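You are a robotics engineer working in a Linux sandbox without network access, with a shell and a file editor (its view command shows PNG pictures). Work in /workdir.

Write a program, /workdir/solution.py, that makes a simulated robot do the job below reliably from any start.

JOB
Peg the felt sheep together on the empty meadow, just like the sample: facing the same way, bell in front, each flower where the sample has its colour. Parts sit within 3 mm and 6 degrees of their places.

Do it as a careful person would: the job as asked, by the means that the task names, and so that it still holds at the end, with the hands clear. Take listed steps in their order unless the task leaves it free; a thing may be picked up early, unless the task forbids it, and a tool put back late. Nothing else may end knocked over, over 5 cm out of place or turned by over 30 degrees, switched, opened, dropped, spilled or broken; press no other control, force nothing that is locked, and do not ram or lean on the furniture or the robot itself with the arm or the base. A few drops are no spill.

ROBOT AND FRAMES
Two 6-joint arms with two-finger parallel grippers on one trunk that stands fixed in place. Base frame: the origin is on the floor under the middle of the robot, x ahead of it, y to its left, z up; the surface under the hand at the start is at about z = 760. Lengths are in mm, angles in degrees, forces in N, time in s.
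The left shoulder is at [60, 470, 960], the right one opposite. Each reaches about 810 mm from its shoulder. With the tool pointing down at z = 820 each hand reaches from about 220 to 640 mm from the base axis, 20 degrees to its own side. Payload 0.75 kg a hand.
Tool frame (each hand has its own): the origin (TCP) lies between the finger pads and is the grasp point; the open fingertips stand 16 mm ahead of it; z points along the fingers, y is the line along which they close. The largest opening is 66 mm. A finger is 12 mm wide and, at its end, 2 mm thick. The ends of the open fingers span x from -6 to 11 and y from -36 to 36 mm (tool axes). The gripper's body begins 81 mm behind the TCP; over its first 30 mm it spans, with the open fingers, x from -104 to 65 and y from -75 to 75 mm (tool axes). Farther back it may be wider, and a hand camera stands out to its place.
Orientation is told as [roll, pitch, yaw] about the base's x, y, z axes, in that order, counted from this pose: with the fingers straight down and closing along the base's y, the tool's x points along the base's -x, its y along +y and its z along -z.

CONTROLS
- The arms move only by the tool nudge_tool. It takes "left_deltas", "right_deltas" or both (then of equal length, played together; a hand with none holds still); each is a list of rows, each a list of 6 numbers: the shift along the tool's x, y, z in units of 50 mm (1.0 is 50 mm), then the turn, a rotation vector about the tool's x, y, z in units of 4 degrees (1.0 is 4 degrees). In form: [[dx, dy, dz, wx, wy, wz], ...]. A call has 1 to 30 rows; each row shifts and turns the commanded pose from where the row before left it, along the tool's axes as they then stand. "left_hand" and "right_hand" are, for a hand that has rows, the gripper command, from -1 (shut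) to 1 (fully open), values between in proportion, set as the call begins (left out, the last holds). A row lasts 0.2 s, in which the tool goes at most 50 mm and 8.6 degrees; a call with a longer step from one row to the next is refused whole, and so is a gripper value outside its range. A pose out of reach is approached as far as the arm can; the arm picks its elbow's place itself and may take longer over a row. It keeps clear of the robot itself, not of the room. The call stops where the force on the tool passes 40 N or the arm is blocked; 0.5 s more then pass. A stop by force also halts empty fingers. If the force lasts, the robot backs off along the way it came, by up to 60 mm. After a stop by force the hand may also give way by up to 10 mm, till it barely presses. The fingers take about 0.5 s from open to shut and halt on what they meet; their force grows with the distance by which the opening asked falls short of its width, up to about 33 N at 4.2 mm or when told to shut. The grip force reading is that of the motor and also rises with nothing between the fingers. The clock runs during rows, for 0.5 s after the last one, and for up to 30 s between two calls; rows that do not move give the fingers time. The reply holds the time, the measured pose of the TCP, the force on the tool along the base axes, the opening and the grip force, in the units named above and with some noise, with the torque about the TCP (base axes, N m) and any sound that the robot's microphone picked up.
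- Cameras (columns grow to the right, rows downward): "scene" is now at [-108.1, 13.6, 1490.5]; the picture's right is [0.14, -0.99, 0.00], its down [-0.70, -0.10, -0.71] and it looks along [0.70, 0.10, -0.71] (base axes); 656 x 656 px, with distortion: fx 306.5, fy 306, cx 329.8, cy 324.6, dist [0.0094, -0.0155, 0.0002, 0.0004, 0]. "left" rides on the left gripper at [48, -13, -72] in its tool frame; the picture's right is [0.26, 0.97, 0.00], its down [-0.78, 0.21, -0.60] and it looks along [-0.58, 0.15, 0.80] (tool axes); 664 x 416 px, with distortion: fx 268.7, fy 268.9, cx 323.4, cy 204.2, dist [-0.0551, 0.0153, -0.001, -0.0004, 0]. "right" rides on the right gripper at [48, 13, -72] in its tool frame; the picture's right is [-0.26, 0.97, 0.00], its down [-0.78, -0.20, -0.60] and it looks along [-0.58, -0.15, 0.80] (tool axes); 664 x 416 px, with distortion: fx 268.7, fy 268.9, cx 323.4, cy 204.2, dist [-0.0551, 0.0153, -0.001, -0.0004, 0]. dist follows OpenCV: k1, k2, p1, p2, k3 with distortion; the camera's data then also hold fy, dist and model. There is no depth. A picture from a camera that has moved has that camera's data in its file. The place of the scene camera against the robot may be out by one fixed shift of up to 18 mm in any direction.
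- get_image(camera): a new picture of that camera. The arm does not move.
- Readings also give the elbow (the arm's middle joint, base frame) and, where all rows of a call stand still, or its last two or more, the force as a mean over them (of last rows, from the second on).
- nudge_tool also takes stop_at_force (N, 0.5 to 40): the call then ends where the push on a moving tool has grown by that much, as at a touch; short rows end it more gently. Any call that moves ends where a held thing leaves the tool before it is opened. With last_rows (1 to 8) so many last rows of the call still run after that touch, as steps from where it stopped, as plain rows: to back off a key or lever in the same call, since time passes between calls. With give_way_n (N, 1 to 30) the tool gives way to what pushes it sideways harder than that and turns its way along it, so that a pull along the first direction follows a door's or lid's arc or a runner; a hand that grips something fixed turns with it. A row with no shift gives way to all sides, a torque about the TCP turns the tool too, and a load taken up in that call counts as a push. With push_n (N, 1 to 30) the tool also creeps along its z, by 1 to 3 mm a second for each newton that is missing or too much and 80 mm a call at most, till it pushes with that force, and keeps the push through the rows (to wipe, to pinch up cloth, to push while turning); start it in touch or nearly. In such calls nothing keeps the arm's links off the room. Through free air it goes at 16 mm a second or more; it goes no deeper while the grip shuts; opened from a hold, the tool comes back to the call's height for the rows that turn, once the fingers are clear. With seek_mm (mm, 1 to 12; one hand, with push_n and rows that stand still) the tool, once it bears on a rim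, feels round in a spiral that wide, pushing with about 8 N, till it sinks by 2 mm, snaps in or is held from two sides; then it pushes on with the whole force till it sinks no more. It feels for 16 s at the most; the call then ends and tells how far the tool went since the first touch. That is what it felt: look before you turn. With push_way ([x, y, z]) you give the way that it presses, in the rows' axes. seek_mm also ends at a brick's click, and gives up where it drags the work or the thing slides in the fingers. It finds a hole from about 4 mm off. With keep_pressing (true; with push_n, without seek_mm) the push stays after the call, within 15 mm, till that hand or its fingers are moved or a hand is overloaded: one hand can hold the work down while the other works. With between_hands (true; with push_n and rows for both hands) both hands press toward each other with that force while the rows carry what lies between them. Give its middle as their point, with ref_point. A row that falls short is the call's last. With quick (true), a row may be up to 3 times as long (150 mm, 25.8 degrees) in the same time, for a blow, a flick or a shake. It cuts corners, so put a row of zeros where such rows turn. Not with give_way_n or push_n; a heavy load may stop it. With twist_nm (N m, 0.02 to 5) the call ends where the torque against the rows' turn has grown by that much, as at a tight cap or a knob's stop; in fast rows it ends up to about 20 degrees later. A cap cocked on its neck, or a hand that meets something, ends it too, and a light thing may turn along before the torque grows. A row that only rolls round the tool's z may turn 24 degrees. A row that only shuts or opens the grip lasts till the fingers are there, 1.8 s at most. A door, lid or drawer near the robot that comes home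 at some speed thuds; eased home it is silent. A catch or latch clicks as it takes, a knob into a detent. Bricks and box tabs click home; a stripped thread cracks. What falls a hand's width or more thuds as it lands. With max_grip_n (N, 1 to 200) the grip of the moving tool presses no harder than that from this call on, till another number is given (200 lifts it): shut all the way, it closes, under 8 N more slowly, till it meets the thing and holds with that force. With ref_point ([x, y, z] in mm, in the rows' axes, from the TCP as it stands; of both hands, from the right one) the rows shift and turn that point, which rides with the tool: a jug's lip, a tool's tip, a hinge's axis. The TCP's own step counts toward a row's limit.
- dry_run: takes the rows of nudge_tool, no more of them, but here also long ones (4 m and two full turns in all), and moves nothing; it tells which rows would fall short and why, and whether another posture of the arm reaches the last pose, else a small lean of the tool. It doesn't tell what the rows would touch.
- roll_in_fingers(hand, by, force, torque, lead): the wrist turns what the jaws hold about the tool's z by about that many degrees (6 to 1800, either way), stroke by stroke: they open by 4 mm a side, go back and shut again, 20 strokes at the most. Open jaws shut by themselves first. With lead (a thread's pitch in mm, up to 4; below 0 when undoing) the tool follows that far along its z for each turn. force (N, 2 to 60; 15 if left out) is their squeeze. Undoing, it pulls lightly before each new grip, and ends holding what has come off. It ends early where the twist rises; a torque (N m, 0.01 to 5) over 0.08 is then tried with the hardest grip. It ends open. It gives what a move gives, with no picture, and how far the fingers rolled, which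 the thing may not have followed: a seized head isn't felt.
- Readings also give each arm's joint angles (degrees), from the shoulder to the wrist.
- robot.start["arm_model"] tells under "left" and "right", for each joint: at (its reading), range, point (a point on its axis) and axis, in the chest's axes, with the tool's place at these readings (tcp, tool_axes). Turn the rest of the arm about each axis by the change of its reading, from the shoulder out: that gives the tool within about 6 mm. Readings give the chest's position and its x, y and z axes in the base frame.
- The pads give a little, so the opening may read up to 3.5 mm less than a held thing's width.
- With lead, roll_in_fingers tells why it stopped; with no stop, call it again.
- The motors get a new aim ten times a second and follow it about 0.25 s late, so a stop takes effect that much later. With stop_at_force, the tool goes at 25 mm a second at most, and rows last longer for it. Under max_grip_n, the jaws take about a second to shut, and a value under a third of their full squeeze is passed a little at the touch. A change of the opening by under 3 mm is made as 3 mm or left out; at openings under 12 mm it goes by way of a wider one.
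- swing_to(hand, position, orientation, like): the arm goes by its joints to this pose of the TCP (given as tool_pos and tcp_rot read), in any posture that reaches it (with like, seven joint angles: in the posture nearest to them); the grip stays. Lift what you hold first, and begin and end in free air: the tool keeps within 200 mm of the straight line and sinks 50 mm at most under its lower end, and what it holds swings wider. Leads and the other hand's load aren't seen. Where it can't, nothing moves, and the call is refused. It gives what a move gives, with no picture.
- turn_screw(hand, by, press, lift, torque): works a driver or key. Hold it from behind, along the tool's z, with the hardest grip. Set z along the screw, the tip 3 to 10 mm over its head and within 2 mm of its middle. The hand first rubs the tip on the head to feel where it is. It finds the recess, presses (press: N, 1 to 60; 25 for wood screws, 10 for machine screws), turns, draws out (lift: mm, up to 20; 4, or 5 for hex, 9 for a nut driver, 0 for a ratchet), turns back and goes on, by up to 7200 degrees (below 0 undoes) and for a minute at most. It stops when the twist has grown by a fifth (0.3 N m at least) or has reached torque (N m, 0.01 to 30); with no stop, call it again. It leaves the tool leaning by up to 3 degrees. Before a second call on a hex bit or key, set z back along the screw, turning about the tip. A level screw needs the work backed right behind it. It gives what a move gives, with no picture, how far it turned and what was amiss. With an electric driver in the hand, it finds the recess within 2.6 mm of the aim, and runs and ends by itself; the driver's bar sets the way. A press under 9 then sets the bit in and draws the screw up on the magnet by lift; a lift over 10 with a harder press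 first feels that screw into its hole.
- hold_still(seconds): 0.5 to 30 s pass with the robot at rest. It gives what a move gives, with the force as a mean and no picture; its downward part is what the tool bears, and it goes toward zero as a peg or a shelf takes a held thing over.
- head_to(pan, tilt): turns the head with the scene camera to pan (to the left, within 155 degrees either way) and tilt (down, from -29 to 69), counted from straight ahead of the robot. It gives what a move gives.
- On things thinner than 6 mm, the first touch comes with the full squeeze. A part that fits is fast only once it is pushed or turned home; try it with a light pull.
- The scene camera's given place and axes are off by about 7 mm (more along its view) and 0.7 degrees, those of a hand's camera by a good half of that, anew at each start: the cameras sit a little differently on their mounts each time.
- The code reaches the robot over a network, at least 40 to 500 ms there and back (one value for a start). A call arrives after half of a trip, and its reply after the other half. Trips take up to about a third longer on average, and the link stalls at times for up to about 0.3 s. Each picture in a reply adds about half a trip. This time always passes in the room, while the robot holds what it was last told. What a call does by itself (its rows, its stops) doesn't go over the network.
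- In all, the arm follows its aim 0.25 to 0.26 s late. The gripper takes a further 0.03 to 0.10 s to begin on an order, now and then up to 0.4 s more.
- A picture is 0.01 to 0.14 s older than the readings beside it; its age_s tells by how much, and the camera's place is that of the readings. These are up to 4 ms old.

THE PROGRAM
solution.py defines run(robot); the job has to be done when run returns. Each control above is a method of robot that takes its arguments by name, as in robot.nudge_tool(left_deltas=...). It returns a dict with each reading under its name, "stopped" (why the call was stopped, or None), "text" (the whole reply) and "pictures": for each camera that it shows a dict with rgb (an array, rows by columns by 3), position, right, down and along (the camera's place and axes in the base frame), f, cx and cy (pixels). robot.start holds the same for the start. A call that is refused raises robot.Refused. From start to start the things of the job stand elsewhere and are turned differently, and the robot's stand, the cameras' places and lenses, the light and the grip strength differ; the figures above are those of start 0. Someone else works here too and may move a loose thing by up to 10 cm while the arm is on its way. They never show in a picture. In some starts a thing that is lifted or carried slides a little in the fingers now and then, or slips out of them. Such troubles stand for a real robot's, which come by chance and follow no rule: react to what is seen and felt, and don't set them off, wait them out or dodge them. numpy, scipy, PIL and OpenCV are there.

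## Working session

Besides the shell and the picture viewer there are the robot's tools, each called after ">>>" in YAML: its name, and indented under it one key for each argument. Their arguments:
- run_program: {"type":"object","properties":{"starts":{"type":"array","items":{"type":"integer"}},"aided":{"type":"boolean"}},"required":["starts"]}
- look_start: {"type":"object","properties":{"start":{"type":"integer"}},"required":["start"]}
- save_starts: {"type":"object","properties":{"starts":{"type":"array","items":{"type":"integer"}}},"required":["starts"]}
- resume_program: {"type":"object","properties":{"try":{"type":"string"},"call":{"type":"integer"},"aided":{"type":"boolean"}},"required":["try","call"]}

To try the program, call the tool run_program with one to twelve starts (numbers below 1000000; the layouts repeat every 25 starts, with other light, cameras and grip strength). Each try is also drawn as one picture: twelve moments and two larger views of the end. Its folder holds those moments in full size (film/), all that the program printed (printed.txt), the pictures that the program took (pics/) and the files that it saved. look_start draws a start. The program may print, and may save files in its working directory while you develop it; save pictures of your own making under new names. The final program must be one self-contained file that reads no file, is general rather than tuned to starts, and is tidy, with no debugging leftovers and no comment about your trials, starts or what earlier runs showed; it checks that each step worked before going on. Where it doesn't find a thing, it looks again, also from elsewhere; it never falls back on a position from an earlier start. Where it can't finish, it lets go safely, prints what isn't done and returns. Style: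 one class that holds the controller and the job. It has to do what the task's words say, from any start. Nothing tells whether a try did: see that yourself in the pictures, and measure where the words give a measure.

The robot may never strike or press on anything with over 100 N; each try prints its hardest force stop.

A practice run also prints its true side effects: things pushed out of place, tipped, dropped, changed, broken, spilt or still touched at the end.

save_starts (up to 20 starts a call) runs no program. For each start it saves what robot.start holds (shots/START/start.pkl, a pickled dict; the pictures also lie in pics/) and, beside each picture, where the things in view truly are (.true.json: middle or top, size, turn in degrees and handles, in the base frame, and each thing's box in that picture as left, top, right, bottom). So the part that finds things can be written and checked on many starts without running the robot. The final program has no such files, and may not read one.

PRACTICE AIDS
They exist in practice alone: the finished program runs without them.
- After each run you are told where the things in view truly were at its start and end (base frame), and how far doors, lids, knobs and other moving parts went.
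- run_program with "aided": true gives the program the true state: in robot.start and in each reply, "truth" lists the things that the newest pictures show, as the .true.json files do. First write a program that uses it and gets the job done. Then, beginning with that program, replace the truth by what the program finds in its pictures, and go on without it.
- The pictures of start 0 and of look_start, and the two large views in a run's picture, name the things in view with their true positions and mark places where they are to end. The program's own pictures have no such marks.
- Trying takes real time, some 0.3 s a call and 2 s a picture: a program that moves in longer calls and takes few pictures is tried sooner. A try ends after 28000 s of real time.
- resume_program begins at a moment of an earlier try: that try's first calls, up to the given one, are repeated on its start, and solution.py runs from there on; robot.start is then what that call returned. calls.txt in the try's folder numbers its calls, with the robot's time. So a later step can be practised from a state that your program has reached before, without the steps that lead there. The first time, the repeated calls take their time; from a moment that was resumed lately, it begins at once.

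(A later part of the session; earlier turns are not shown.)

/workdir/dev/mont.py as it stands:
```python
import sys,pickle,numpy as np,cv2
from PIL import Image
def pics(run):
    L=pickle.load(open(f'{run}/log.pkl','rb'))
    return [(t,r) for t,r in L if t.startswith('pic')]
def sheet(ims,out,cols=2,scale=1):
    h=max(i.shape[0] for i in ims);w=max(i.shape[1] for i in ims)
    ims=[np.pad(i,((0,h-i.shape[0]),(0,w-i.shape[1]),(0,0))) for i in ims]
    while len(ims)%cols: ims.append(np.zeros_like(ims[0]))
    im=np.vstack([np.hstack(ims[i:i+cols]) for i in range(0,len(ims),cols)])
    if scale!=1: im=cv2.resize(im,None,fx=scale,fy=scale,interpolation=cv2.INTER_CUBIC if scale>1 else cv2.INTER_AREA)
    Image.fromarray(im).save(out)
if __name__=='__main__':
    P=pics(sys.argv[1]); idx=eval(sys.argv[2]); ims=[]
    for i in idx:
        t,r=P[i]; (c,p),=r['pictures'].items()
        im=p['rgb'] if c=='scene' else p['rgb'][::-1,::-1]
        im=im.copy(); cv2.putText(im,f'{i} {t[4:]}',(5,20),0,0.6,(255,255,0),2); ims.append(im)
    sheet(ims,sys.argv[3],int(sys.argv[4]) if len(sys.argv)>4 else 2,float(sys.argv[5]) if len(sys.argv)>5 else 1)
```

```bash
cd /workdir; cat src/g_plan.py src/h_job.py
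```

```text
    # ------------------------------------------------------------ choosing grasps

    def reach_cost(self, hand, poses):
        """What it costs to hold the tool at these poses and a little above them."""
        flat, costs = poses.reshape(-1, 4, 4), np.full(poses.shape[:-2], np.inf).ravel()
        lean = angle_between(flat[:, :3, 2], np.array(DOWN))
        fair = np.flatnonzero(lean < MOST_LEAN)
        fair = fair[lowest(GRIPPER_BODY, flat[fair]) > TABLE + 5]
        costs[fair] = (self.strain(hand, flat[fair]) + 0.5 * self.strain(hand, shift(z=HOVER) @ flat[fair])
                       + (lean[fair] / 50) ** 2)
        return costs.reshape(poses.shape[:-2])

    def hold_costs(self, hand, land, poses, widths, play=OPEN_PLAY, spare=0.0):
        """What it costs to hold these widths with the tool at these poses, among the things of a relief."""
        costs = self.reach_cost(hand, poses)
        fair = np.isfinite(costs)
        if fair.any():
            costs[fair] += room_cost(land, poses[fair], np.broadcast_to(widths, fair.shape)[fair], play, spare)[0]
        return costs

    def seat_costs(self, hand, land, seat, grasps):
        """What it costs to fill a seat with each of these grasps, for each of the part's symmetries."""
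        tools = seat_pose(seat) @ symmetries(seat.kind)[:, None] @ grasps.pose
        keys = tools.reshape(-1, 16) @ np.sqrt(np.arange(2, 18))
        _, first, same = np.unique(keys.round(5), return_index=True, return_inverse=True)
        return self.hold_costs(hand, land, tools.reshape(-1, 4, 4)[first], grasps.width[first % len(grasps.width)],
                               RELEASE_PLAY, seat.depth - seat.peck)[same].reshape(tools.shape[:2])

    def onward_costs(self, seat, things):
        """For each hand, what it costs to fill a seat among these things with each grasp of its part."""
        land = relief(things)
        return {hand: self.seat_costs(hand, land, seat, GRASPS[seat.kind]).min(0) for hand in HANDS}

    def own_costs(self, kind):
        """What each grasp of a kind costs by itself; one like a grasp that has failed costs more."""
        grasps = GRASPS[kind]
        return grasps.cost + sum(1.5 * ramp(norm((grasps.pose - pose)[:, :3, 1:3].reshape(-1, 6)), 0.6, 0.2)
                                 for failed, pose in self.failures if failed == kind)

    def pick_costs(self, part, also=()):
        """For each hand, what it costs to take a part with each grasp."""
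        land, grasps = relief([thing for thing in self.things if thing is not part] + list(also)), GRASPS[part.kind]
        return {hand: self.hold_costs(hand, land, part.pose @ grasps.pose, grasps.width) + self.own_costs(part.kind)
                for hand in HANDS}

    def order_of(self, seats):
        """An order in which the seats filled earlier are least in the way."""
        def cost_as_last(seat):
            costs = self.onward_costs(seat, self.built + [stand_in(other) for other in seats if other is not seat])
            return least(costs, GRASPS[seat.kind].cost) + 0.5 * (seat.kind in COLOURS)

        seats, order = list(seats), []
        while len(seats) > 1:
            order.insert(0, min(seats, key=cost_as_last))
            seats.remove(order[0])
        return seats + order

    def rests_for(self, part, land):
        """Free places where a part can be put down on its way: poses on the table or the rack, and seats in the rack."""
        kind, rack, rests = part.kind, self.rack.part, []
        if kind not in RACKED:
            table = ConvexHull(self.table).equations
            grid = np.stack(np.meshgrid(np.arange(200, 680, 35), np.arange(-330, 330, 35)), -1).reshape(-1, 2)
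            spots = [(*spot, TABLE) for spot in grid[(grid @ table[:, :2].T + table[:, 2]).max(1) < -8]]
            if rack and kind in ("body", "head", "collar"):
                spots += list(carry(rack.pose, [(x, 0, RACK_TOP) for x in (19, 58, 96, 138)]))
            tilts = KINDS[kind].fallen if kind == "tuft" else KINDS[kind].usual
            poses = np.array([shift(*spot) for spot in spots])[:, None] @ resting(kind, tilts, np.zeros(2), 0, 15)
            free = headroom(land, carry(poses, thinned(SHAPES[kind], 12)))[..., MARGINS.index(10)] > -10.5
            rests += [Record(pose=pose, seat=None, cost=2.0 * (kind == "tuft")) for pose in poses[free]]
        holes = RACK_WIDE_HOLES if kind in ("leg", "ear") else RACK_NARROW_HOLES if kind in COLOURS + ("tuft",) else []
        for hole, yaw in itertools.product(holes if rack else (), range(0, 360, 15)):
            seat = new_seat(kind, self.rack, shift(*hole, RACK_FLOOR + (kind == "ear")) @ turn("z", yaw), 9)
            if all(norm(thing.pose[:2, 3] - seat_pose(seat)[:2, 3]) > 30 for thing in self.loose if thing is not part):
                rests.append(Record(pose=seat_pose(seat), seat=seat, cost=1.0))
        return rests

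    def best_rest(self, part, holds, onward, also=()):
        """The best way to put a part down so that it can be taken again for its seat.

        Each hand has its holds, and its costs of filling the seat. Where no rest leads on to the seat, one near the
        robot is best."""
        land = relief([thing for thing in self.things if thing is not part] + list(also))
        rests = self.rests_for(part, land)
        poses = np.array([rest.pose for rest in rests]).reshape(-1, 4, 4)
        onward = {hand: few(GRASPS[part.kind], costs + self.own_costs(part.kind)) for hand, costs in onward.items()}
        nearer = DETOUR + norm(poses[:, :2, 3] - [330, 0]) / 60
        reach = [np.min([(self.reach_cost(hand, poses[:, None] @ grasps.pose) + grasps.cost).min(1, initial=np.inf)
                         for hand, grasps in ways.items()], 0) for ways in (holds, onward)]
        bounds = reach[0] + np.minimum(reach[1], nearer)

        def costs_at(q, ways):
            return {hand: self.hold_costs(hand, land, poses[q] @ grasps.pose, grasps.width) + grasps.cost
                    for hand, grasps in ways.items()}

        q, cost = cheapest(bounds + [rest.cost for rest in rests],
                           lambda q: least(costs_at(q, holds)) + min(least(costs_at(q, onward)), nearer[q]) - bounds[q])
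        if q is None:
            return Record(cost=np.inf)
        return Record(**{**vars(best_way(part, holds, costs_at(q, holds))), "cost": cost + HOP, "rest": rests[q]})

    def detour(self, part, picks, onward, also=()):
        """The best way to take a part and put it down again."""
        return self.best_rest(part, {hand: few(GRASPS[part.kind], costs) for hand, costs in picks.items()}, onward, also)

    def choose_way(self, seat, onward):
        """The part, the hand and the grasp with which to begin filling a seat."""
        picks = {part: self.pick_costs(part) for part in self.loose if part.kind == seat.kind}
        best = min((best_way(part, dict.fromkeys(HANDS, GRASPS[seat.kind]), {hand: costs[hand] + onward[hand] for hand in HANDS})
                    for part, costs in picks.items()), key=lambda way: way.cost, default=Record(cost=np.inf))
        for part in sorted(picks, key=lambda part: least(picks[part]))[:2]:
            if best.cost > HOP + 1 + least(picks[part]) + least(onward, GRASPS[seat.kind].cost):
                best = min(best, self.detour(part, picks[part], onward), key=lambda way: way.cost)
        return best

    # ------------------------------------------------------------ handling a part

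    def above(self, hand, pose, least_lift):
        """The pose, raised till the gripper is clear with its fingers wide open or with what they hold."""
        held = self.arms[hand].holds
        points = np.r_[finger_points(pose, self.arms[hand].opening if held else FULL_OPEN), carry(pose, BODY_POINTS)]
        if held:
            points = np.r_[points, cloud(place(held.shape, pose @ held.in_hand))]
        return shift(z=max(least_lift, -headroom(relief(self.things), points)[MARGINS.index(10 if held else 5.5)])) @ pose

    def spot(self, views, part, doubt, reach):
        """Find a part again near where it was."""
        found = recognise(views, part.shape, [part.pose], self.scene_round(part.pose[:3, 3], part), part.floor, doubt, reach)
        if found.rating < LIKELY:
            raise Trouble(f"the {part.kind} part is not where it should be")
        part.pose = found.pose

    def pick(self, way):
        """Take a part, looking at it from afar and from near, and lift it clear."""
        hand, part, arm = way.hand, way.part, self.arms[way.hand]
        self.last_spot, planned = part.pose[:3, 3], part.pose
        self.travel(hand, self.above(hand, part.pose @ way.pose @ shift(z=-15), HOVER))
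        far = self.look(hand)
        self.spot([far], part, (5, 5, 1.5, 2, 2, 6), 14)
        if norm((part.pose - planned)[:3, 3]) > 10:
            return False
        self.grip(hand, way.width + OPEN_PLAY)
        self.straight(hand, withdrawn(part.pose @ way.pose, 14), 8)
        views = [self.look(hand), far]
        self.spot(views[:1], part, (2, 2, 1.5, 1, 1, 3), 4)
        part.doubt = np.array([2, 2, 2.5, 2, 2, 4])
        fit(views, [part], self.scene_round(part.pose[:3, 3], part), (4, 2.5, 2),
            loose_rig(views, part.pose[:3, 3], (0.7, 0.7, 0.7, 0.15, 0.15, 0.15)))
        tool = part.pose @ way.pose
        self.straight(hand, withdrawn(tool, 4), 5)
        self.edge(hand, np.zeros(3), [withdrawn(tool, 2)[:3, 3], tool[:3, 3]], free=False)
        in_hand = inv(self.tool_at(hand)) @ part.pose
        self.grip(hand, 0, max_grip_n=KINDS[part.kind].squeeze)
        if not 0.4 * way.width < arm.opening < way.width + 4:
            self.release(hand, way.width + OPEN_PLAY)
            raise Trouble(f"the fingers missed the {part.kind} part")
        self.loose.remove(part)
        part.in_hand = shift(y=-carry(in_hand, way.point)[1]) @ in_hand
        part.pivot = inv(part.in_hand) @ shift(*carry(part.in_hand, way.point))
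        part.width, part.floor, arm.holds = way.width, -np.inf, part
        if arm.opening < way.width - 2.5:
            part.shape = squashed(part.shape, way.point, way.pose[:3, 1], (arm.opening + 1) / way.width)
        self.straight(hand, shift(z=14) @ self.tool_at(hand), 4, free=False)
        self.straight(hand, self.above(hand, self.tool_at(hand), 16), 8)
        self.check_hold(hand)
        return True

    def check_hold(self, hand):
        """See how the part sits in the fingers, which may have turned it."""
        part, view = self.arms[hand].holds, self.look(hand)
        scene, tries = self.scene_round(part.pose[:3, 3]), []
        for angle in (0, -18, 18):
            trial = place(part.shape, part.pose @ part.pivot @ turn("y", angle) @ inv(part.pivot), (1, 0.5, 1, 4, 8, 4))
            trial.pivot = part.pivot
            fit([view], [trial], scene, (8, 5, 3, 2))
            tries.append((rate([view], trial, scene) * (0.85 if angle else 1), trial.pose))
        part.pose = max(tries, key=lambda found: found[0])[1]
        part.in_hand = inv(self.tool_at(hand)) @ part.pose

    def release(self, hand, opening):
        """Open the fingers, draw them up and away, and open them fully."""
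        arm = self.arms[hand]
        part, arm.holds = arm.holds, None
        if part:
            part.shape, part.pivot = SHAPES[part.kind], shift(*SHAPES[part.kind][0].centre)
            self.loose.append(part)
        self.grip(hand, opening)
        self.straight(hand, withdrawn(self.tool_at(hand), 14), 4, free=False)
        self.straight(hand, self.above(hand, self.tool_at(hand) @ shift(z=-15), 15), 8)
        self.grip(hand, FULL_OPEN)

    def put_down(self, hand, rest):
        part = self.arms[hand].holds
        if rest.seat:
            return self.insert(hand, rest.seat, np.eye(4))
        tool = rest.pose @ inv(part.in_hand)
        self.travel(hand, self.above(hand, tool, 25))
        self.straight(hand, shift(z=5) @ tool)
        self.edge(hand, np.zeros(3), [tool[:3, 3] + [0, 0, z] for z in (3, 1, -1)], free=False)
        self.release(hand, part.width + RELEASE_PLAY)
        middle = carry(rest.pose, KINDS[part.kind].middle)
        tilts = KINDS[part.kind].usual + KINDS[part.kind].fallen * (part.kind in ("ear", "tuft"))
        self.loose.remove(part)
        found = self.recognise_part([self.look(hand)], part.kind, resting(part.kind, tilts, middle, self.level_at(middle)), reach=12)
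        if found.rating < LIKELY:
            raise Trouble(f"the {part.kind} part is not where it was put")
        self.loose.append(found)

    def group_of(self, seat):
        """The meadow or the rack that a seat belongs to, and all that stands on it."""
        if seat.base is not self.rack:
            return self.built
        return [self.rack.part] + [part for part in self.loose if self.level_at(part.pose[:3, 3]) == TABLE + RACK_TOP]

    def watch(self, hand, seat):
        """Set the other hand's camera where it sees the part meet its seat from the side."""
        side, part = self.tool_at(hand)[:3, 1], self.arms[hand].holds
        tip = carry(part.pose, seat.tip)
        sights = np.r_[mouth(seat) + ring(7, z=1, count=6), tip + ring(7, z=4, count=6), [tip + [0, 0, 12]]]
        pose, _ = self.viewpoint(OTHER[hand], sights, 140, lambda back: 2 * (1 - np.abs(back @ side)) + 3 * np.abs(back[:, 2] - 0.4),
                                 [seat.base.part])
        if pose is not None:
            self.travel(OTHER[hand], pose)

    def measure(self, hand, seat, part):
        """Fit the work, and then a seat's base and the part at it, to the pictures of both hands."""
        views = [self.look(hand), self.look(OTHER[hand])]
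        base, centre = seat.base.part, mouth(seat)
        group = [thing for thing in self.group_of(seat) if thing is not part]
        others = self.scene_round(centre, part, *group)
        whole = place(merged(group, group[0].pose), group[0].pose, (4, 4, 3, 1, 1, 2))
        whole.pivot = shift(*carry(inv(whole.pose), centre))
        fit(views, [whole], others + [part], (14, 8, 4), loose_rig(views, centre, (3, 3, 3, 0.4, 0.4, 0.4)))
        move_with(group, whole.pose)
        if seat.kind == "body" or base is group[0]:
            base, rest = whole, []
            whole.doubt = np.array([1.5, 1.5, 1.5, 0.5, 0.5, 1])
        else:
            rest = [place(merged([thing for thing in group if thing is not base], whole.pose), whole.pose, [1e-3] * 6)]
            base.doubt = np.array([1.5, 1.5, 0.7, 1.5, 1.5, 2.5])
        held = self.arms[hand].holds
        if not held:
            part.pose = seat_pose(seat) @ part.on_seat
        part.doubt = np.array([1.5, 0.7, 1.5, 3, 6, 3] if held else [1.5, 1.5, 3, 4, 4, 4])
        fit(views, [base, part] + rest, others, (8, 5, 3, 2), loose_rig(views, centre, (1.5, 1.5, 1.5, 0.3, 0.3, 0.3)))
        move_with(group, whole.pose)
        if held:
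            part.in_hand = inv(self.tool_at(hand)) @ part.pose
        return views

    def insert(self, hand, seat, symmetry):
        """Bring the held part over a seat, try it lightly till it goes in, lower it and let go."""
        part = self.arms[hand].holds

        def tool(height):
            return shift(z=height) @ seat_pose(seat) @ symmetry @ inv(part.in_hand)

        def tip_height():
            return (carry(part.pose, seat.tip) - mouth(seat))[2]

        def lead(heights, miss=(0, 0), free=False):
            self.edge(hand, carry(part.in_hand, seat.tip), [mouth(seat, height) + [*miss, 0] for height in heights], free)

        self.last_spot = mouth(seat)
        self.travel(hand, self.above(hand, tool(seat.depth), 25))
        self.straight(hand, tool(seat.depth + 9))
        self.watch(hand, seat)
        self.measure(hand, seat, part)
        for count, miss in enumerate(MISSES):
            if count % 4 == 0:
                cost, short = room_cost(relief(self.things), tool(0), part.width, RELEASE_PLAY, seat.depth - seat.peck + 1)
                if not np.isfinite(cost):
                    raise Trouble(f"the {part.kind} part sits badly in the fingers")
                self.straight(hand, tool(seat.depth + 4), 3)
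                self.measure(hand, seat, part)
            lead([2], miss, free=True)
            lead([1, -1, -seat.peck], miss)
            if tip_height() < 1.5 - seat.peck:
                self.measure(hand, seat, part)
                if tip_height() < -1.5:
                    break
        else:
            raise Trouble(f"the {part.kind} part does not go in")
        lead(np.linspace(tip_height(), (short or -1) - seat.depth, int(seat.depth / 2.5) + 1)[1:])
        self.release(hand, part.width + RELEASE_PLAY)
        part.on_seat = symmetry
        part.pose, part.floor = seat_pose(seat) @ symmetry, seat_floor(seat)
        views = self.measure(hand, seat, part)
        group = self.group_of(seat)
        move_with(group, shift(*group[0].pose[:2, 3], TABLE) @ turn("z", heading(group[0].pose[:2, 0])))
        return views

    # ------------------------------------------------------------ the job

    def held_way(self, hand, seat, onward):
        """How the part in the fingers goes on: into its seat with one of its symmetries, or to a rest."""
        part = self.arms[hand].holds
        hold = Record(pose=inv(part.in_hand)[None], point=part.pivot[None, :3, 3], width=np.array([part.width]), cost=np.zeros(1))
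        costs = self.seat_costs(hand, relief(self.things), seat, hold)[:, 0] if seat else np.array([np.inf])
        way = Record(cost=costs.min(), rest=None, symmetry=symmetries(part.kind)[np.argmin(costs)])
        if way.cost > HOP + 2 + least(onward, GRASPS[part.kind].cost):
            way = min(way, self.best_rest(part, {hand: hold}, onward), key=lambda way: way.cost)
        return way

    def advance(self, seat):
        """Take a part and put it into a seat, or down where it can be taken better."""
        onward = self.onward_costs(seat, self.things)
        way = self.choose_way(seat, onward)
        if not np.isfinite(way.cost):
            raise Trouble(f"no {seat.kind} part is in reach")
        self.failures.append((seat.kind, way.pose))
        if self.pick(way):
            onward = self.held_way(way.hand, seat, onward)
            if not np.isfinite(onward.cost):
                raise Trouble(f"the {seat.kind} part has nowhere to go")
            if onward.rest:
                self.put_down(way.hand, onward.rest)
            else:
                self.insert(way.hand, seat, onward.symmetry)
                distance, angle = seat_error(seat, way.part.pose)
                if way.part.match < 0.3 or distance > 3 or angle > 10:
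                    raise Trouble(f"the {seat.kind} part does not sit well")
                self.loose.remove(way.part)
                seat.part = way.part
        self.failures.pop()

    def fetch_early(self, part):
        """Bring a part nearer if the growing sheep would stand in the way to it."""
        seat = [seat for seat in self.seats if seat.kind == part.kind][-1]
        sheep = [stand_in(other) for other in self.seats[:self.seats.index(seat)]]
        picks = self.pick_costs(part)
        if least(self.pick_costs(part, sheep)) > least(picks) + 2:
            way = self.detour(part, picks, self.onward_costs(seat, self.built + sheep), sheep)
            if np.isfinite(way.cost) and self.pick(way):
                self.put_down(way.hand, way.rest)

    def let_go(self):
        """Put down what a hand still holds, and leave both hands open and clear."""
        for hand, arm in self.arms.items():
            part = arm.holds
            if part and arm.opening > 3:
                with contextlib.suppress(Trouble):
                    self.straight(hand, self.above(hand, self.tool_at(hand), 20), free=False)
                    self.check_hold(hand)
                    seat = next(seat for seat in self.seats if seat.kind == part.kind and not seat.part)
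                    way = self.held_way(hand, None, self.onward_costs(seat, self.things))
                    if way.rest:
                        self.put_down(hand, way.rest)
            if arm.holds and arm.opening <= 3:
                self.last_spot, arm.holds = part.pose[:3, 3], None
            if arm.opening < FULL_OPEN - 3:
                self.release(hand, arm.opening + RELEASE_PLAY)

    def attempt(self, step, *arguments):
        """Do a step; if it does not work, let go and take stock again."""
        try:
            step(*arguments)
        except Trouble as trouble:
            print(f"{trouble}; looking again")
            self.let_go()
            self.take_stock(self.overview(self.ground.part.pose[:3, 3], STANCES[:4]))

    def next_seat(self):
        """The first empty seat that has all that it rests on, and has not been given up."""
        for seat in self.seats:
            needs = RESTS_ON.get(seat.kind, ())
            if not seat.part and seat.base.part and seat.tries < MOST_TRIES and all(
                    other.part for other in self.seats if other.kind in needs):
                return seat
        return None

    def work(self):
        self.take_stock(self.begin())
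        self.seats = sum((self.order_of(stage) for stage in self.stages[:1]), []) + sum(self.stages[1:], [])
        for part in [part for part in self.loose if part.kind not in RACKED]:
            if part in self.loose:
                self.attempt(self.fetch_early, part)
        while seat := self.next_seat():
            if seat.kind == "ear" and not any(other.tries for other in self.seats if other.kind == "ear"):
                first = self.seats.index(seat)
                self.seats[first:first + 2] = self.order_of(self.seats[first:first + 2])
                seat = self.seats[first]
            seat.tries += 1
            self.attempt(self.advance, seat)


def run(robot):
    builder = SheepBuilder(robot)
    try:
        builder.work()
    except Trouble as trouble:
        print(trouble)
    builder.let_go()
    for hand in HANDS:
        builder.park(hand)
    missing = [seat.kind for seat in builder.seats if not seat.part]
    print("not done: " + ", ".join(missing) if missing else "the sheep is finished")
```

```bash
cd /workdir; cat dev/trace.py dev/logger.py dev/lib.py dev/mk.sh
```

```text
import time,traceback
NOTES=open('notes.txt','w')
def say(*a): print(*a,file=NOTES,flush=True)
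def lean(P): return angle_between(P[:3,2],np.array(DOWN))
def hook(name,after=None,before=None):
    old=getattr(SheepBuilder,name)
    def new(b,*a,**k):
        if before: before(b,*a)
        r=old(b,*a,**k)
        if after: after(b,r,*a)
        return r
    setattr(SheepBuilder,name,new)
def _look(b,v,hand): v.index=sum(t.startswith('pic') for t,_ in b.robot.log)-1;b.lastview=v
hook('look',_look)
def T_(b): return f"[t{b.robot.last['t']:.0f} c{len(b.robot.log)}]"
def keep(b):
    r=b.robot;b.robot=None;lv=b.__dict__.pop('lastview',None);s=dumps(b);b.robot=r;b.lastview=lv
    r.states.append((len(r.log),s))
def _adv(b,seat): keep(b);b.robot.save();say(T_(b),'SEAT',seat.kind,b.seats.index(seat),'try',seat.tries)
hook('advance',before=_adv)
hook('pick',before=lambda b,w:say(T_(b),' pick',w.part.kind,w.hand,f'lean {lean(w.pose):.0f}/{lean(w.part.pose@w.pose):.0f} w {w.width:.1f} cost {w.cost:.1f}','rest' if w.rest else '',w.part.pose[:3,3].round()),after=lambda b,r,w:r or say('  moved'))
_rec=recognise
def recognise(views,shape,poses,scene,*a,**k):
    r=_rec(views,shape,poses,scene,*a,**k);recognise.last=r;return r
_spot=SheepBuilder.spot
def spot(b,views,part,*a):
    p=part.pose
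    try: _spot(b,views,part,*a)
    finally:
        f=recognise.last;say(f'  spot r {f.rating:.2f} m {f.match:.2f} n {f.count}',difference(f.pose,p).round(1));snap(b.robot,'spot '+part.kind,views,[f],b.scene_round(p[:3,3],part),(p@part.pivot)[:3,3])
SheepBuilder.spot=spot
def _grip(b,r,hand,opening):
    if opening==0: say(T_(b),'  grip',b.arms[hand].opening,b.robot.last[hand+'_grip_force'],'F',b.robot.last[hand+'_force'],'q',b.arms[hand].joints.round())
    elif abs(b.arms[hand].opening-min(opening,66))>2: say('  open',opening,b.arms[hand].opening)
hook('grip',_grip)
def _hold0(b,hand): b.h0=b.arms[hand].holds.in_hand
def _hold(b,r,hand):
    p=b.arms[hand].holds;say('  hold',untwist(inv(p.pivot)@inv(b.h0)@p.in_hand@p.pivot).round(1),b.arms[hand].opening);snap(b.robot,'hold '+p.kind,[b.lastview],[p],[],(p.pose@p.pivot)[:3,3])
hook('check_hold',_hold,_hold0)
hook('held_way',lambda b,w,*a:say(f'  onward {w.cost:.1f}',getattr(w,'rest',None) and (w.rest.pose[:3,3].round(),bool(w.rest.seat))))
def _meas0(b,hand,seat,part): b.m0=(seat_pose(seat),getattr(part,'in_hand',None));b.cur=(seat,part)
def truth_of(b,kind): return [(t['centre'],t['yaw'],t['tilt']) for t in (b.robot.truth or []) if kind in t['name']]
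def _meas(b,views,hand,seat,part):
    held=b.arms[hand].holds;rel=untwist(inv(seat_pose(seat)@shift(*seat.tip)@shift(z=seat.depth*bool(held)))@part.pose@shift(*seat.tip))
    say(T_(b),f'  meas m {part.match:.2f} n {part.count} seat',difference(seat_pose(seat),b.m0[0]).round(1),*(['hand',untwist(inv(part.pivot)@inv(b.m0[1])@part.in_hand@part.pivot).round(1)] if held else []),'rel',rel.round(1))
    snap(b.robot,('meas ' if held else 'left ')+part.kind,views,[seat.base.part,part]+[t for t in b.group_of(seat) if t is not seat.base.part and t is not part],[],mouth(seat,8))
hook('measure',_meas,_meas0)
def _edge(b,r,hand,point,targets,*a):
    say('   edge',(carry(b.tool_at(hand),point)-targets[-1]).round(1),'dz',round(targets[-1][2]-targets[0][2],1),'F',b.robot.last[hand+'_force'])
hook('edge',_edge)
hook('viewpoint',lambda b,r,*a:say(f'  view {r[1]:.1f}'))
hook('let_go',before=lambda b:say(T_(b),'LETGO',{h:(a.opening,bool(a.holds)) for h,a in b.arms.items()}))
def _stock(b,views,*a):
    say(T_(b),'STOCK',''.join('#' if s.part else '.' for s in b.seats),[(p.kind,round(getattr(p,'rating',0),2)) for p in b.loose if getattr(p,'rating',0)<.5],'missing',[k for k in KINDS if b.wanted(k)>0]);b.robot.save()
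hook('take_stock',_stock)
_ti=Trouble.__init__
def _tinit(s,*a): _ti(s,*a);say('TROUBLE',*a)
Trouble.__init__=_tinit
class Quit(BaseException): pass
LIMIT=6
def _att(b,*a):
    if sum(s.tries for s in b.seats)-sum(bool(s.part) for s in b.seats)>LIMIT+4: raise Quit
hook('attempt',before=_att)
_run=run;_print=print
def run(robot):
    global print
    R=Logged(robot);t0=time.time()
    print=lambda *a,**k:_print(*a,**k) if k else _print(*a,file=NOTES,flush=True)
    try: _run(R)
    except Quit: say('QUIT')
    except Exception: say(traceback.format_exc())
    finally: say('END',R.last['t'],time.time()-t0);R.save()


import pickle
np.set_printoptions(precision=2,suppress=True,linewidth=180)
def plain(t): return dict(pose=t.pose.copy(),floor=t.floor,shape=t.shape,kind=getattr(t,'kind',''))
def snap(R,tag,views,things,others,point): R.extra.append((tag,[dict(pose=v.pose.copy(),fingers=[plain(f) for f in v.fingers],index=v.index) for v in views],[plain(t) for t in things],[plain(t) for t in others],np.array(point)))
class Logged:
    def __init__(s,robot): s.r=robot; s.start=robot.start; s.Refused=robot.Refused; s.log=[]; s.tag=''; s.last=robot.start; s.extra=[]; s.states=[]; s.truth=robot.start.get('truth')
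    def __getattr__(s,name):
        def call(**kw):
            r=getattr(s.r,name)(**kw)
            if r.get('truth'): s.truth=r['truth']
            if name=='get_image': s.log.append(('pic '+s.tag,dict(r,pictures={h:{k:v for k,v in p.items() if k!='rgb'} for h,p in r['pictures'].items()})))
            else:
                s.last=r; s.log.append((name,dict(r,args=kw)))
                if r.get('stopped'): print('   STOPPED',len(s.log),r['stopped'])
            return r
        return call
    def save(s): pickle.dump(s.log,open('log.pkl','wb')); pickle.dump(s.extra,open('extra.pkl','wb')); pickle.dump(s.states,open('states.pkl','wb'))
CAL5={'left':([-0.52,0,0.31,2.16,0.58,0.39],[-10.99,0.04,4.29,0.34,0.32,-0.08],[48.5,-13,-72.2,-31.2,-24,72.4]),
      'right':([-1.81,-0.08,0.4,3.2,2.85,0.94],[-3.38,5.59,-8.75,-0.09,-0.24,0.1],[48.5,12.8,-72.8,-25.7,-33.4,100.8])}
def cal5(b):
    for h,(q,m,n) in CAL5.items(): b.arms[h].offsets=np.array(q); b.arms[h].mount=shift(*m[:3])@twist(n)@twist([0,0,0]+m[3:])
import io
class Pick(pickle.Pickler):
    def persistent_id(s,o): return o.__name__ if o is Thing or o is SheepBuilder else None
class Unpick(pickle.Unpickler):
    def persistent_load(s,name): return globals()[name]
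def dumps(o): f=io.BytesIO();Pick(f).dump(o);return f.getvalue()
def loads(s): return Unpick(io.BytesIO(s)).load()
import sys,pickle,glob,json,time
import numpy as np,cv2
from PIL import Image
np.set_printoptions(precision=2,suppress=True,linewidth=180)
_src=''.join(open(_f).read() for _f in sorted(glob.glob('/workdir/src/*.py')))
open('/tmp/all_src.py','w').write(_src); exec(compile(_src,'/tmp/all_src.py','exec'))
sys.path.insert(0,'/workdir/dev')
from mont import sheet
def load(run): return pickle.load(open(f'/workdir/runs/{run}/log.pkl','rb'))
class Lazy(dict):
    def __init__(s,p,f): super().__init__(p);s.f=f
    def __missing__(s,k): return np.array(Image.open(s.f))[...,:3]
def shots(run):
    """(tag, camera, picture, last reading)"""
    out=[];last=None;L=load(run)
    F=sorted(glob.glob(f'/workdir/runs/{run}/pics/*.png'),key=lambda f:int(f.split('/')[-1].split('_')[0]));F=F[3:] if F[2].split('/')[-1][:3]==F[0].split('/')[-1][:3] else F
    for t,r in L:
        if t.startswith('pic'):
            (h,p),=r['pictures'].items(); out.append((t[4:],h,Lazy(p,F[len(out)]),last))
        elif 'left_tool_pos' in r: last=r
    return out
def draw(view,things,others=(),zoom=4,size=None,centre=None,label='',search=2.5,flip=True):
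    lines=[outline(view,t,list(things)+list(others)+list(getattr(view,'fingers',()))) for t in things]
    allp=np.concatenate([l.pixels for l in lines]+[np.zeros((0,2))])
    if not len(allp): allp=np.array([view.size/2])
    c=(allp.min(0)+allp.max(0))/2 if centre is None else np.array(centre)
    if size is None: size=np.ptp(allp,axis=0)+30
    size=np.broadcast_to(size,2)
    o=c-size/2
    M=np.array([[zoom,0,-o[0]*zoom],[0,zoom,-o[1]*zoom]])
    im=cv2.warpAffine(np.clip(view.rgb,0,255),M,tuple(int(x) for x in size*zoom),flags=cv2.INTER_CUBIC)
    im=(255*(np.clip(im,0,255)/255)**0.75).astype(np.uint8)
    for l in lines:
        if not len(l.pixels): continue
        off,w=find_edges(view,l,search)
        for p,n,d,k in zip(l.pixels,l.normals,off,w):
            a=((p-o)*zoom*8).astype(int);b=((p+n*d-o)*zoom*8).astype(int)
            if k>0.2: cv2.line(im,tuple(a),tuple(b),(255,255,0),1,cv2.LINE_AA,3)
            cv2.circle(im,tuple(a),8,(0,255,255) if k>0.2 else (255,0,0),-1,cv2.LINE_AA,3)
    if flip: im=im[::-1,::-1].copy()
    cv2.putText(im,label,(3,14),0,0.45,(255,255,255),3);cv2.putText(im,label,(3,14),0,0.45,(0,0,160),1)
    return im
def flat_pts(view,px):
    return cv2.undistortPointsIter(np.asarray(px,float).reshape(-1,1,2),view.lens,view.dist,None,None,(3,20,1e-6)).reshape(-1,2)
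def hull_dist(local,pts):
    p=local[:,:2]/local[:,2:]
    r=p[cv2.convexHull((p*1000).astype(np.float32),returnPoints=False)[:,0]]
    s=np.roll(r,-1,0)-r; n=s[:,::-1]*[1,-1]/norm(s)[:,None]
    return (pts@n.T-np.sum(r*n,1)).max(1)
class Light:
    """stand-in for piece() that skips the hull planes"""
    def __enter__(s):
        g=globals(); s.old=g['piece']; g['piece']=lambda points,*a,**k:Record(points=np.array(points,float),centre=0)
    def __exit__(s,*a): globals()['piece']=s.old
def shape_fit(build,par,sig,views,searches=(6,3,2),verbose=True):
    """build(dict)->list over views of (camera pose,[things],[others]); par: dict name->value(s); sig: dict name->sigma"""
    names=list(sig); sizes=[np.size(par[k]) for k in names]
    x0=np.concatenate([np.ravel(par[k]) for k in names]).astype(float); s0=np.concatenate([np.broadcast_to(np.ravel(sig[k]),n) for k,n in zip(names,sizes)]).astype(float)
    def unpack(x):
        d=dict(par);i=0
        for k,n in zip(names,sizes): d[k]=x[i:i+n].reshape(np.shape(par[k])) if np.ndim(par[k]) else x[i]; i+=n
        return d
    x=x0.copy()
    for search in searches:
        obs=[]
        for vi,(v,(cam,things,others)) in enumerate(zip(views,build(unpack(x)))):
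            v.pose=cam
            for ti,t in enumerate(things):
                l=outline(v,t,list(things)+list(others))
                if not len(l.points): continue
                off,w=find_edges(v,l,search); P=flat_pts(v,l.pixels+l.normals*off[:,None])
                for k in set(l.owner):
                    m=(l.owner==k)&(w>0.2)
                    if m.any(): obs.append((vi,ti,k,P[m],np.sqrt(w[m]*t.shape[k].trust)))
        def res(x,split=False):
            with Light(): B=build(unpack(x))
            ic=[inv(b[0]) for b in B]
            r=[hull_dist(carry(ic[vi]@B[vi][1][ti].pose,B[vi][1][ti].shape[k].points),P)*views[vi].lens[0,0]*w for vi,ti,k,P,w in obs]
            return r if split else np.concatenate(r)
        for it in range(4):
            r=res(x); J=np.stack([(res(x+np.eye(len(x))[i]*0.02)-r)/0.02 for i in range(len(x))],1)
            w=1/(1+(r/max(0.7,search/3/(it+1)))**2)
            N=J.T@(J*w[:,None])+np.diag(s0**-2)
            x=x-np.linalg.solve(N,J.T@(w*r)+(x-x0)/s0**2)
        r=res(x)
        if verbose: print('search',search,'n',len(r),'mad',np.median(np.abs(r)).round(3),'out',(np.abs(r)>1.3).mean().round(3))
    d=unpack(x); B=build(d)
    for v,b in zip(views,B): v.pose=b[0]
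    d['_sd']=unpack(np.sqrt(np.diag(np.linalg.inv(N)))); d['_res']=[(o[:3],q) for o,q in zip(obs,res(x,True))]
    return d,B
def show(d,keys):
    for k in keys: print(' ',k,np.round(d[k],2),'+-',np.round(d['_sd'][k],2))
NOMINAL={'left':twist([48.5,-13,-72.2,-31.2,-24,72.4]),'right':twist([48.5,12.8,-72.8,-25.7,-33.4,100.8])}
def start_of(n): return pickle.load(open(f'/workdir/shots/{n}/start.pkl','rb'))
def truth_of(n): return json.load(open(f'/workdir/shots/{n}/pics/000_scene.true.json'))['things']
exec(open('/workdir/dev/logger.py').read())
def builder5():
    b=SheepBuilder(Record(start=start_of(5))); cal5(b); return b
def views_of(run,b=None,tags=None):
    b=b or builder5(); out=[]
    for t,h,p,r in shots(run):
        if h=='scene' or (tags and t not in tags): continue
        b.note(r); b.robot.get_image=lambda camera:{'pictures':{h:p}}
        v=b.look(h); v.tag=t; out.append(v)
    return out
def tile(v,point,mm=70,px=270,label=''):
    c=project(v,np.array([point],float))[0]; s=mm*268/norm(np.array(point)-v.pose[:3,3]); z=px/s
    up=project(v,np.array([point])+[0,0,5.])[0]-c; ang=np.degrees(np.arctan2(up[0],-up[1]))
    M=cv2.getRotationMatrix2D(tuple(c),ang,z); M[:,2]+=px/2-c
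    im=cv2.warpAffine(np.clip(v.rgb,0,255),M,(px,px),flags=cv2.INTER_CUBIC)
    im=(255*(np.clip(im,0,255)/255)**0.7).astype(np.uint8); cv2.putText(im,label,(3,14),0,0.45,(255,255,255),3);cv2.putText(im,label,(3,14),0,0.45,(0,0,160),1)
    return im,M
def over(v,things,point=None,mm=70,px=270,label='',others=(),search=2.5):
    if point is None: point=carry(things[0].pose,np.mean([p.centre for p in things[0].shape[:2]],0))
    im,M=tile(v,point,mm,px,label)
    for t in things:
        l=outline(v,t,list(things)+list(others)+list(getattr(v,'fingers',())))
        if not len(l.pixels): continue
        off,w=find_edges(v,l,search)
        for p,n,d,k in zip(l.pixels,l.normals,off,w):
            a=((M@np.r_[p,1])*8).astype(int);b=((M@np.r_[p+n*d,1])*8).astype(int)
            if k>0.2: cv2.line(im,tuple(a),tuple(b),(255,255,0),1,cv2.LINE_AA,3)
            cv2.circle(im,tuple(a),8,(0,255,255) if k>0.2 else (255,0,0),-1,cv2.LINE_AA,3)
    return im
def snaps(run,want=lambda tag,index:True):
    S=shots(run);out=[]
    def th(d): t=place(d['shape'],d['pose'],floor=d['floor']);t.kind=d['kind'];return t
    for e in pickle.load(open(f'/workdir/runs/{run}/extra.pkl','rb')):
        tag,vs,things,others,point=e;V=[]
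        if not want(tag,vs[0]['index']): continue
        for d in vs:
            v=make_view(S[d['index']][2],d['pose']);v.fingers=[th(f) for f in d['fingers']];v.index=d['index'];V.append(v)
        out.append(Record(tag=tag,views=V,things=[th(t) for t in things],others=[th(t) for t in others],point=point))
    return out
def snapsheet(S,out='v_a.png',cols=6,mm=70,px=270,raw=False):
    sheet([tile(v,s.point,mm,px,f'{v.index} {s.tag}')[0] if raw else over(v,s.things,s.point,mm,px,f'{v.index} {s.tag}',s.others) for s in S for v in s.views],out,cols)
def replay(run):
    """builder, scene views, hand views of a logged run"""
    L=load(run);st=dict(start_of(5));first=[r for t,r in L if 'left_tool_pos' in r][0]
    b=SheepBuilder(Record(start=st));S=[];V=[]
    for k,(t,h,p,r) in enumerate(shots(run)):
        if h=='scene': S.append(make_view(p,given_camera(p)));continue
        b.note(r);b.robot.get_image=lambda camera:{'pictures':{h:p}};v=b.look(h);v.index=k;V.append(v)
    return b,S,V
#!/bin/bash
cd /workdir; cat src/*.py dev/logger.py $1 > solution.py; python3 -c "import ast;ast.parse(open('solution.py').read())"
```

```bash
cd /workdir; cut -c1-190 runs/015_start5/notes.txt | head -150; wc -l runs/015_start*/notes.txt
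```

```text
[t91 c33] STOCK ............... [('leg', 0.44), ('leg', 0.46)] missing []
[t91 c33] SEAT orange 0 try 1
[t91 c33]  pick orange right lean 0/0 w 22.0 cost 0.0  [ 296. -116.  764.]
  spot r 0.85 m 1.00 n 57 [ 0.6  0.8  1.6 -0.  -0.6  0.9]
  spot r 0.86 m 1.00 n 72 [-0.6  0.2  1.7 -0.1 -0.2  0.1]
   edge [ 0.2 -0.5  0.4] dz -2.0 F [0.2, -0.2, -0.1]
[t132 c41]   grip 18.3 3.7 F [1.0, 1.5, -0.2] q [ 58.  28. 100.  -4.  49.  28.]
  hold [-0.5  1.1  1.4 -1.3  0.4 -1.4] 15.6
  onward 0.0 None
  view 1.5
[t161 c50]   meas m 1.00 n 78 seat [ 0.3  0.7  2.4 -0.1  0.  -0.3] hand [-0.6  0.2  1.2 -1.7 -0.7 -2. ] rel [ 1.1  1.3  5.3  1.6 -0.4  2.2]
[t164 c53]   meas m 0.98 n 76 seat [-0.2 -0.2 -0.2  0.  -0.  -0. ] hand [-0.1 -0.1  0.1 -1.2  0.1 -0.4] rel [ 2.3 -0.6  4.2  0.9 -0.1  0.5]
   edge [1.2 0.9 1. ] dz 0.0 F [0.2, 1.3, -0.8]
   edge [1.6 1.6 3. ] dz -4.5 F [-0.8, -0.1, 0.6]
   edge [0.  0.6 0.7] dz 0.0 F [0.0, -0.5, -0.1]
   edge [0.7 1.5 2.9] dz -4.5 F [0.3, 1.4, 1.4]
   edge [-0.   0.4 -0.2] dz 0.0 F [-0.5, 0.5, 0.3]
   edge [-0.   0.8  2.8] dz -4.5 F [0.7, 0.5, 2.0]
   edge [1.4 0.1 1.2] dz 0.0 F [0.6, 1.1, 0.2]
   edge [-0.4  0.7  2.4] dz -4.5 F [-1.7, -0.9, 3.1]
[t180 c64]   meas m 0.99 n 79 seat [ 0.1  0.3  0.1  0.  -0.1  0.1] hand [-0.1  0.1 -0.3 -0.4 -5.8 -0.2] rel [ 2.6  0.3  4.1  0.4 -5.4  0.2]
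   edge [-0.8 -0.7 -2.3] dz 0.0 F [0.2, 0.8, -0.3]
   edge [-0.3  0.2  2.5] dz -4.5 F [0.2, -1.3, 2.2]
   edge [0.7 0.8 1.9] dz 0.0 F [0.9, 1.3, 0.4]
   edge [0.3 0.  3.3] dz -4.5 F [-1.0, -0.4, 0.3]
   edge [-0.4  0.   0.2] dz 0.0 F [1.2, 2.2, 0.6]
   edge [0.3 1.3 2.1] dz -4.5 F [-0.8, -0.1, 3.3]
   edge [-0.4 -0.1 -0.5] dz 0.0 F [-1.1, -0.6, -1.1]
   edge [0.6 0.1 2.5] dz -4.5 F [-2.1, -2.1, 1.0]
[t198 c75]   meas m 0.97 n 76 seat [ 0.1 -0.1 -0.1 -0.1  0.1 -0. ] hand [ 0.1 -0.1 -0.1  0.5 -2.2  0.2] rel [-0.  -1.   5.3 -0.3 -2.2 -0.1]
   edge [-1.1 -0.  -0.1] dz 0.0 F [1.1, 2.1, 0.7]
   edge [0.3 1.1 2.3] dz -4.5 F [0.7, 1.5, 2.8]
   edge [0.4 0.3 3.2] dz 0.0 F [0.9, 0.3, -0.4]
   edge [1.  0.9 2.2] dz -4.5 F [-0.3, -0.5, 2.1]
   edge [ 0.1 -0.3 -0.1] dz 0.0 F [0.5, 0.1, 0.0]
   edge [0.3 0.9 2.4] dz -4.5 F [-0.7, -0.2, 1.8]
   edge [ 0.7 -0.5 -0.2] dz 0.0 F [0.5, 0.3, 0.4]
   edge [1.  1.1 2.3] dz -4.5 F [0.7, 0.7, 2.5]
[t214 c86]   meas m 0.96 n 74 seat [-0.1 -0.  -0.2  0.2 -0.  -0.1] hand [ 0.  -0.  -0.6 -0.5 -1.9  0.8] rel [ 1.   0.9  3.3  0.4 -1.9 -0.9]
   edge [-0.5 -0.7 -0.3] dz 0.0 F [0.4, 0.8, -0.6]
   edge [0.1 1.6 2.6] dz -4.5 F [0.6, 1.4, 3.4]
   edge [1.1 0.7 0.5] dz 0.0 F [1.3, 0.7, 0.3]
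   edge [-0.1  1.3  2.5] dz -4.5 F [-0.5, 1.4, 3.6]
   edge [0.4 0.6 1.2] dz 0.0 F [1.4, 2.0, -0.3]
   edge [0.6 0.8 2.8] dz -4.5 F [-0.4, -1.5, 1.6]
   edge [0.7 0.1 1.4] dz 0.0 F [1.1, 0.6, 0.2]
   edge [-0.1  1.1  2. ] dz -4.5 F [-1.2, -0.4, 4.5]
TROUBLE the orange part does not go in
the orange part does not go in; looking again
[t229 c94] LETGO {'left': (66.0, False), 'right': (15.6, True)}
  hold [ 0.   0.  -0.1  0.1 -4.5  0.8] 15.6
  onward 3.6 (array([258., -72., 764.]), True)
  view 1.5
[t263 c104]   meas m 0.64 n 79 seat [ 1.9  2.1 -0.6 -0.1 -1.3  0. ] hand [ 0.   0.1 -0.2  1.  -3.9 -0. ] rel [ 3.6 -2.  11.1 -2.2 -3.6 -0. ]
[t266 c107]   meas m 0.62 n 80 seat [-0.1  0.   0.3 -0.2 -0.1  0.1] hand [ 0.1  0.1 -0.3  0.5 -0.5 -0.3] rel [ 0.   0.2  7.6 -0.4  0.1  0. ]
   edge [-0.   0.1  0.9] dz 0.0 F [-0.6, -0.5, 1.7]
   edge [2.2 3.6 4.5] dz -4.5 F [0.2, 1.0, 4.6]
   edge [0.9 0.1 1.1] dz 0.0 F [-0.1, 0.2, 0.8]
   edge [1.4 2.1 3.5] dz -4.5 F [-0.1, -0.2, 5.0]
   edge [-0.8 -0.4  0.2] dz 0.0 F [-0.8, -0.2, -0.2]
   edge [2.1 2.2 2.1] dz -4.5 F [0.8, 0.1, 2.8]
   edge [0.6 0.8 0.1] dz 0.0 F [0.0, 0.8, -1.3]
   edge [1.3 0.7 1.4] dz -4.5 F [0.5, 0.4, 3.2]
[t281 c117]   meas m 0.62 n 77 seat [ 0.1 -0.5  0.2 -0.3  0.3  0.2] hand [-0.2 -0.1 -1.8 -0.5 -2.7  4.1] rel [ 0.8  2.1 -0.5 -0.  -3.3 -4.6]
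[t284 c120]   meas m 0.57 n 84 seat [-0.7  0.5  0.2  0.1 -0.2 -0.5] hand [ 0.1  0.  -1.1  0.3 -2.2  2. ] rel [ 3.1  3.1  4.  -0.3 -2.4 -1.6]
   edge [ 0.5  0.3 -1.3] dz 0.0 F [1.1, 0.1, 0.4]
   edge [1.8 1.9 2.5] dz -4.5 F [0.5, 1.0, 3.8]
   edge [-0.5  0.2  0.7] dz 0.0 F [-0.3, -1.2, 0.2]
   edge [1.3 2.2 1.1] dz -4.5 F [1.6, 1.7, 2.1]
[t292 c126]   meas m 0.64 n 78 seat [ 0.5  0.5 -0.8  0.5 -0.1 -0.1] hand [ 0.   0.3 -0.7 -0.   0.5  1.6] rel [-2.5  0.5 -0.9 -2.2 -2.  -5.4]
   edge [-0.1  0.8  0.4] dz 0.0 F [0.5, -0.9, 0.2]
   edge [1.3 1.3 1.3] dz -4.5 F [1.3, 2.0, 1.0]
[t295 c130]   meas m 0.67 n 75 seat [-0.5 -0.7  0.5 -0.6 -0.2  0.1] hand [-0.5 -0.7 -2.   0.7 -0.9  1.6] rel [-0.6 -0.1 -0.7 -2.8 -2.8 -6.3]
   edge [ 0.7 -0.3  0.8] dz 0.0 F [-0.4, -1.0, 0.4]
   edge [1.6 1.1 0.5] dz -4.5 F [-0.4, -0.3, 0.1]
[t300 c134]   meas m 0.69 n 71 seat [-0.2  0.3 -0.4  0.2  0.3  0.2] hand [ 0.2 -0.2 -0.7  0.8  0.4  0.4] rel [-0.6  1.3 -2.  -3.1 -2.8 -7.1]
   edge [2.6 5.2 3.6] dz -5.4 F [1.1, 3.4, 3.8]
[t309 c141]   meas m 0.00 n 112 seat [-0.4 -0.2  2.2  0.9  1.3 -0.3] rel [ 0.1  0.1 -0.3  0.2 -0.1  0. ]
[t369 c162] STOCK ............... [('tuft', 0.41)] missing []
[t369 c162] SEAT orange 0 try 2
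[t369 c162]  pick orange right lean 55/29 w 22.0 cost 1.8  [216. -87. 763.]
TROUBLE the orange part is not where it should be
  spot r 0.06 m 0.10 n 79 [ 0.5  1.  -0.4  0.2 -0.1 -0. ]
the orange part is not where it should be; looking again
[t381 c165] LETGO {'left': (66.0, False), 'right': (65.7, False)}
[t445 c187] STOCK ............... [('tuft', 0.42)] missing []
[t445 c187] SEAT orange 0 try 3
[t445 c187]  pick orange right lean 45/33 w 22.0 cost 1.7  [216. -87. 764.]
  spot r 0.62 m 0.90 n 84 [-0.2  2.   1.7  2.7 -1.2 -0.7]
  spot r 0.61 m 0.89 n 86 [ 0.   0.1  0.3  0.3 -0.1 -0.1]
   edge [ 2.8  2.8 49.6] dz -1.9 F [-0.5, 1.9, 0.0]
[t466 c196]   grip 0.0 2.5 F [0.8, 0.3, -0.7] q [ 85.  41.  78. -25.  84. -71.]
TROUBLE the fingers missed the orange part
the fingers missed the orange part; looking again
[t474 c200] LETGO {'left': (66.0, False), 'right': (66.0, False)}
[t537 c222] STOCK ............... [('tuft', 0.49)] missing []
[t537 c222] SEAT orange 0 try 4
[t537 c222]  pick orange left lean 45/31 w 23.4 cost 2.3  [216. -87. 764.]
TROUBLE the orange part is not where it should be
  spot r 0.00 m 0.00 n 87 [-3.4 -0.7 -0.   0.   0.   0. ]
the orange part is not where it should be; looking again
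[t547 c225] LETGO {'left': (65.7, False), 'right': (66.0, False)}
[t601 c246] STOCK ............... [('leg', 0.46), ('ear', 0.5), ('ear', 0.49), ('tuft', 0.45)] missing []
[t601 c246] SEAT orange 0 try 5
[t601 c246]  pick orange left lean 25/49 w 22.0 cost 2.3  [216. -87. 763.]
  spot r 0.57 m 1.00 n 20 [-2.7 -2.5 -0.8  0.1  0.1  0.1]
TROUBLE the orange part is not where it should be
  spot r 0.00 m 0.00 n 28 [-5.6 -1.   0.  -0.   0.  -0. ]
the orange part is not where it should be; looking again
[t624 c254] LETGO {'left': (33.0, False), 'right': (66.0, False)}
[t675 c281] STOCK ............... [('body', 0.47), ('head', 0.46), ('leg', 0.47), ('leg', 0.44), ('ear', 0.49), ('orange', 0.47), ('tuft', 0.45), ('leg', 0.46), ('leg', 0.43), ('tuft', 0.42)
[t675 c281] SEAT orange 0 try 6
[t675 c281]  pick orange right lean 45/28 w 23.4 cost 1.9  [215. -86. 762.]
  spot r 0.69 m 0.96 n 76 [ 0.4  1.2  1.7  5.  -2.3 -2. ]
  spot r 0.66 m 0.92 n 72 [-0.2  0.   0.6  1.2 -0.6 -0.7]
   edge [-2.1 -3.9 69.6] dz -2.0 F [-0.2, 0.0, 0.1]
[t698 c290]   grip 0.0 13.2 F [0.5, 1.1, 1.3] q [ 89.  25. 103. -37.  58. -48.]
TROUBLE the fingers missed the orange part
the fingers missed the orange part; looking again
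[t706 c294] LETGO {'left': (66.0, False), 'right': (66.0, False)}
[t768 c322] STOCK ............... [('head', 0.46), ('leg', 0.49), ('tuft', 0.44), ('leg', 0.45), ('leg', 0.4), ('leg', 0.34), ('tuft', 0.38), ('orange', 0.37)] missing []
[t768 c322] SEAT orange 0 try 7
[t768 c322]  pick orange left lean 30/46 w 22.0 cost 2.9  [216. -88. 766.]
  spot r 0.67 m 0.87 n 61 [ 0.7 -2.5 -1.4  1.7 -0.1 -1.2]
   STOPPED 327 stopped in row 3 (left hand): the arm was blocked (arm near the robot's body); the commanded pose is now the measured one
TROUBLE the left arm was stopped: stopped in row 3 (left hand): the arm was blocked (arm near the robot's body); the commanded pose is now the measured one
the left arm was stopped: stopped in row 3 (left hand): the arm was blocked (arm near the robot's body); the commanded pose is now the measured one; looking again
[t777 c327] LETGO {'left': (33.0, False), 'right': (66.0, False)}
[t860 c372] STOCK ............... [('head', 0.46), ('tuft', 0.35)] missing []
[t860 c372] SEAT orange 0 try 8
[t860 c372]  pick orange right lean 65/16 w 22.0 cost 3.0  [217. -90. 766.]
  spot r 0.50 m 0.75 n 91 [ 0.7  3.2  3.1 -0.1 -0.4  1.8]
  spot r 0.49 m 0.72 n 93 [ 0.2  0.3  0.5 -0.3  0.1  0.1]
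   edge [-3.4  1.2 62.1] dz -1.9 F [-0.7, 0.1, 0.0]
[t880 c382]   grip 0.0 10.8 F [1.1, 1.2, 0.6] q [ 78.  30.  90.  -9.  68. -72.]
TROUBLE the fingers missed the orange part
the fingers missed the orange part; looking again
[t888 c386] LETGO {'left': (66.0, False), 'right': (66.0, False)}
   STOPPED 401 stopped in row 8 (left hand): the force on the tool passed its limit at 40 N (the readings are from after the stop); the commanded pose is now the measured one
TROUBLE the left arm was stopped: stopped in row 8 (left hand): the force on the tool passed its limit at 40 N (the readings are from after the stop); the commanded pose is now the measured 
the left arm was stopped: stopped in row 8 (left hand): the force on the tool passed its limit at 40 N (the readings are from after the stop); the commanded pose is now the measured one
[t910 c401] LETGO {'left': (63.0, False), 'right': (66.0, False)}
not done: orange, blue, pink, yellow, leg, leg, leg, leg, body, tuft, collar, head, ear, ear, tuft
END 923.9 1375.4093012809753
  258 runs/015_start0/notes.txt
  241 runs/015_start2/notes.txt
  144 runs/015_start5/notes.txt
  345 runs/015_start6/notes.txt
  988 total
```

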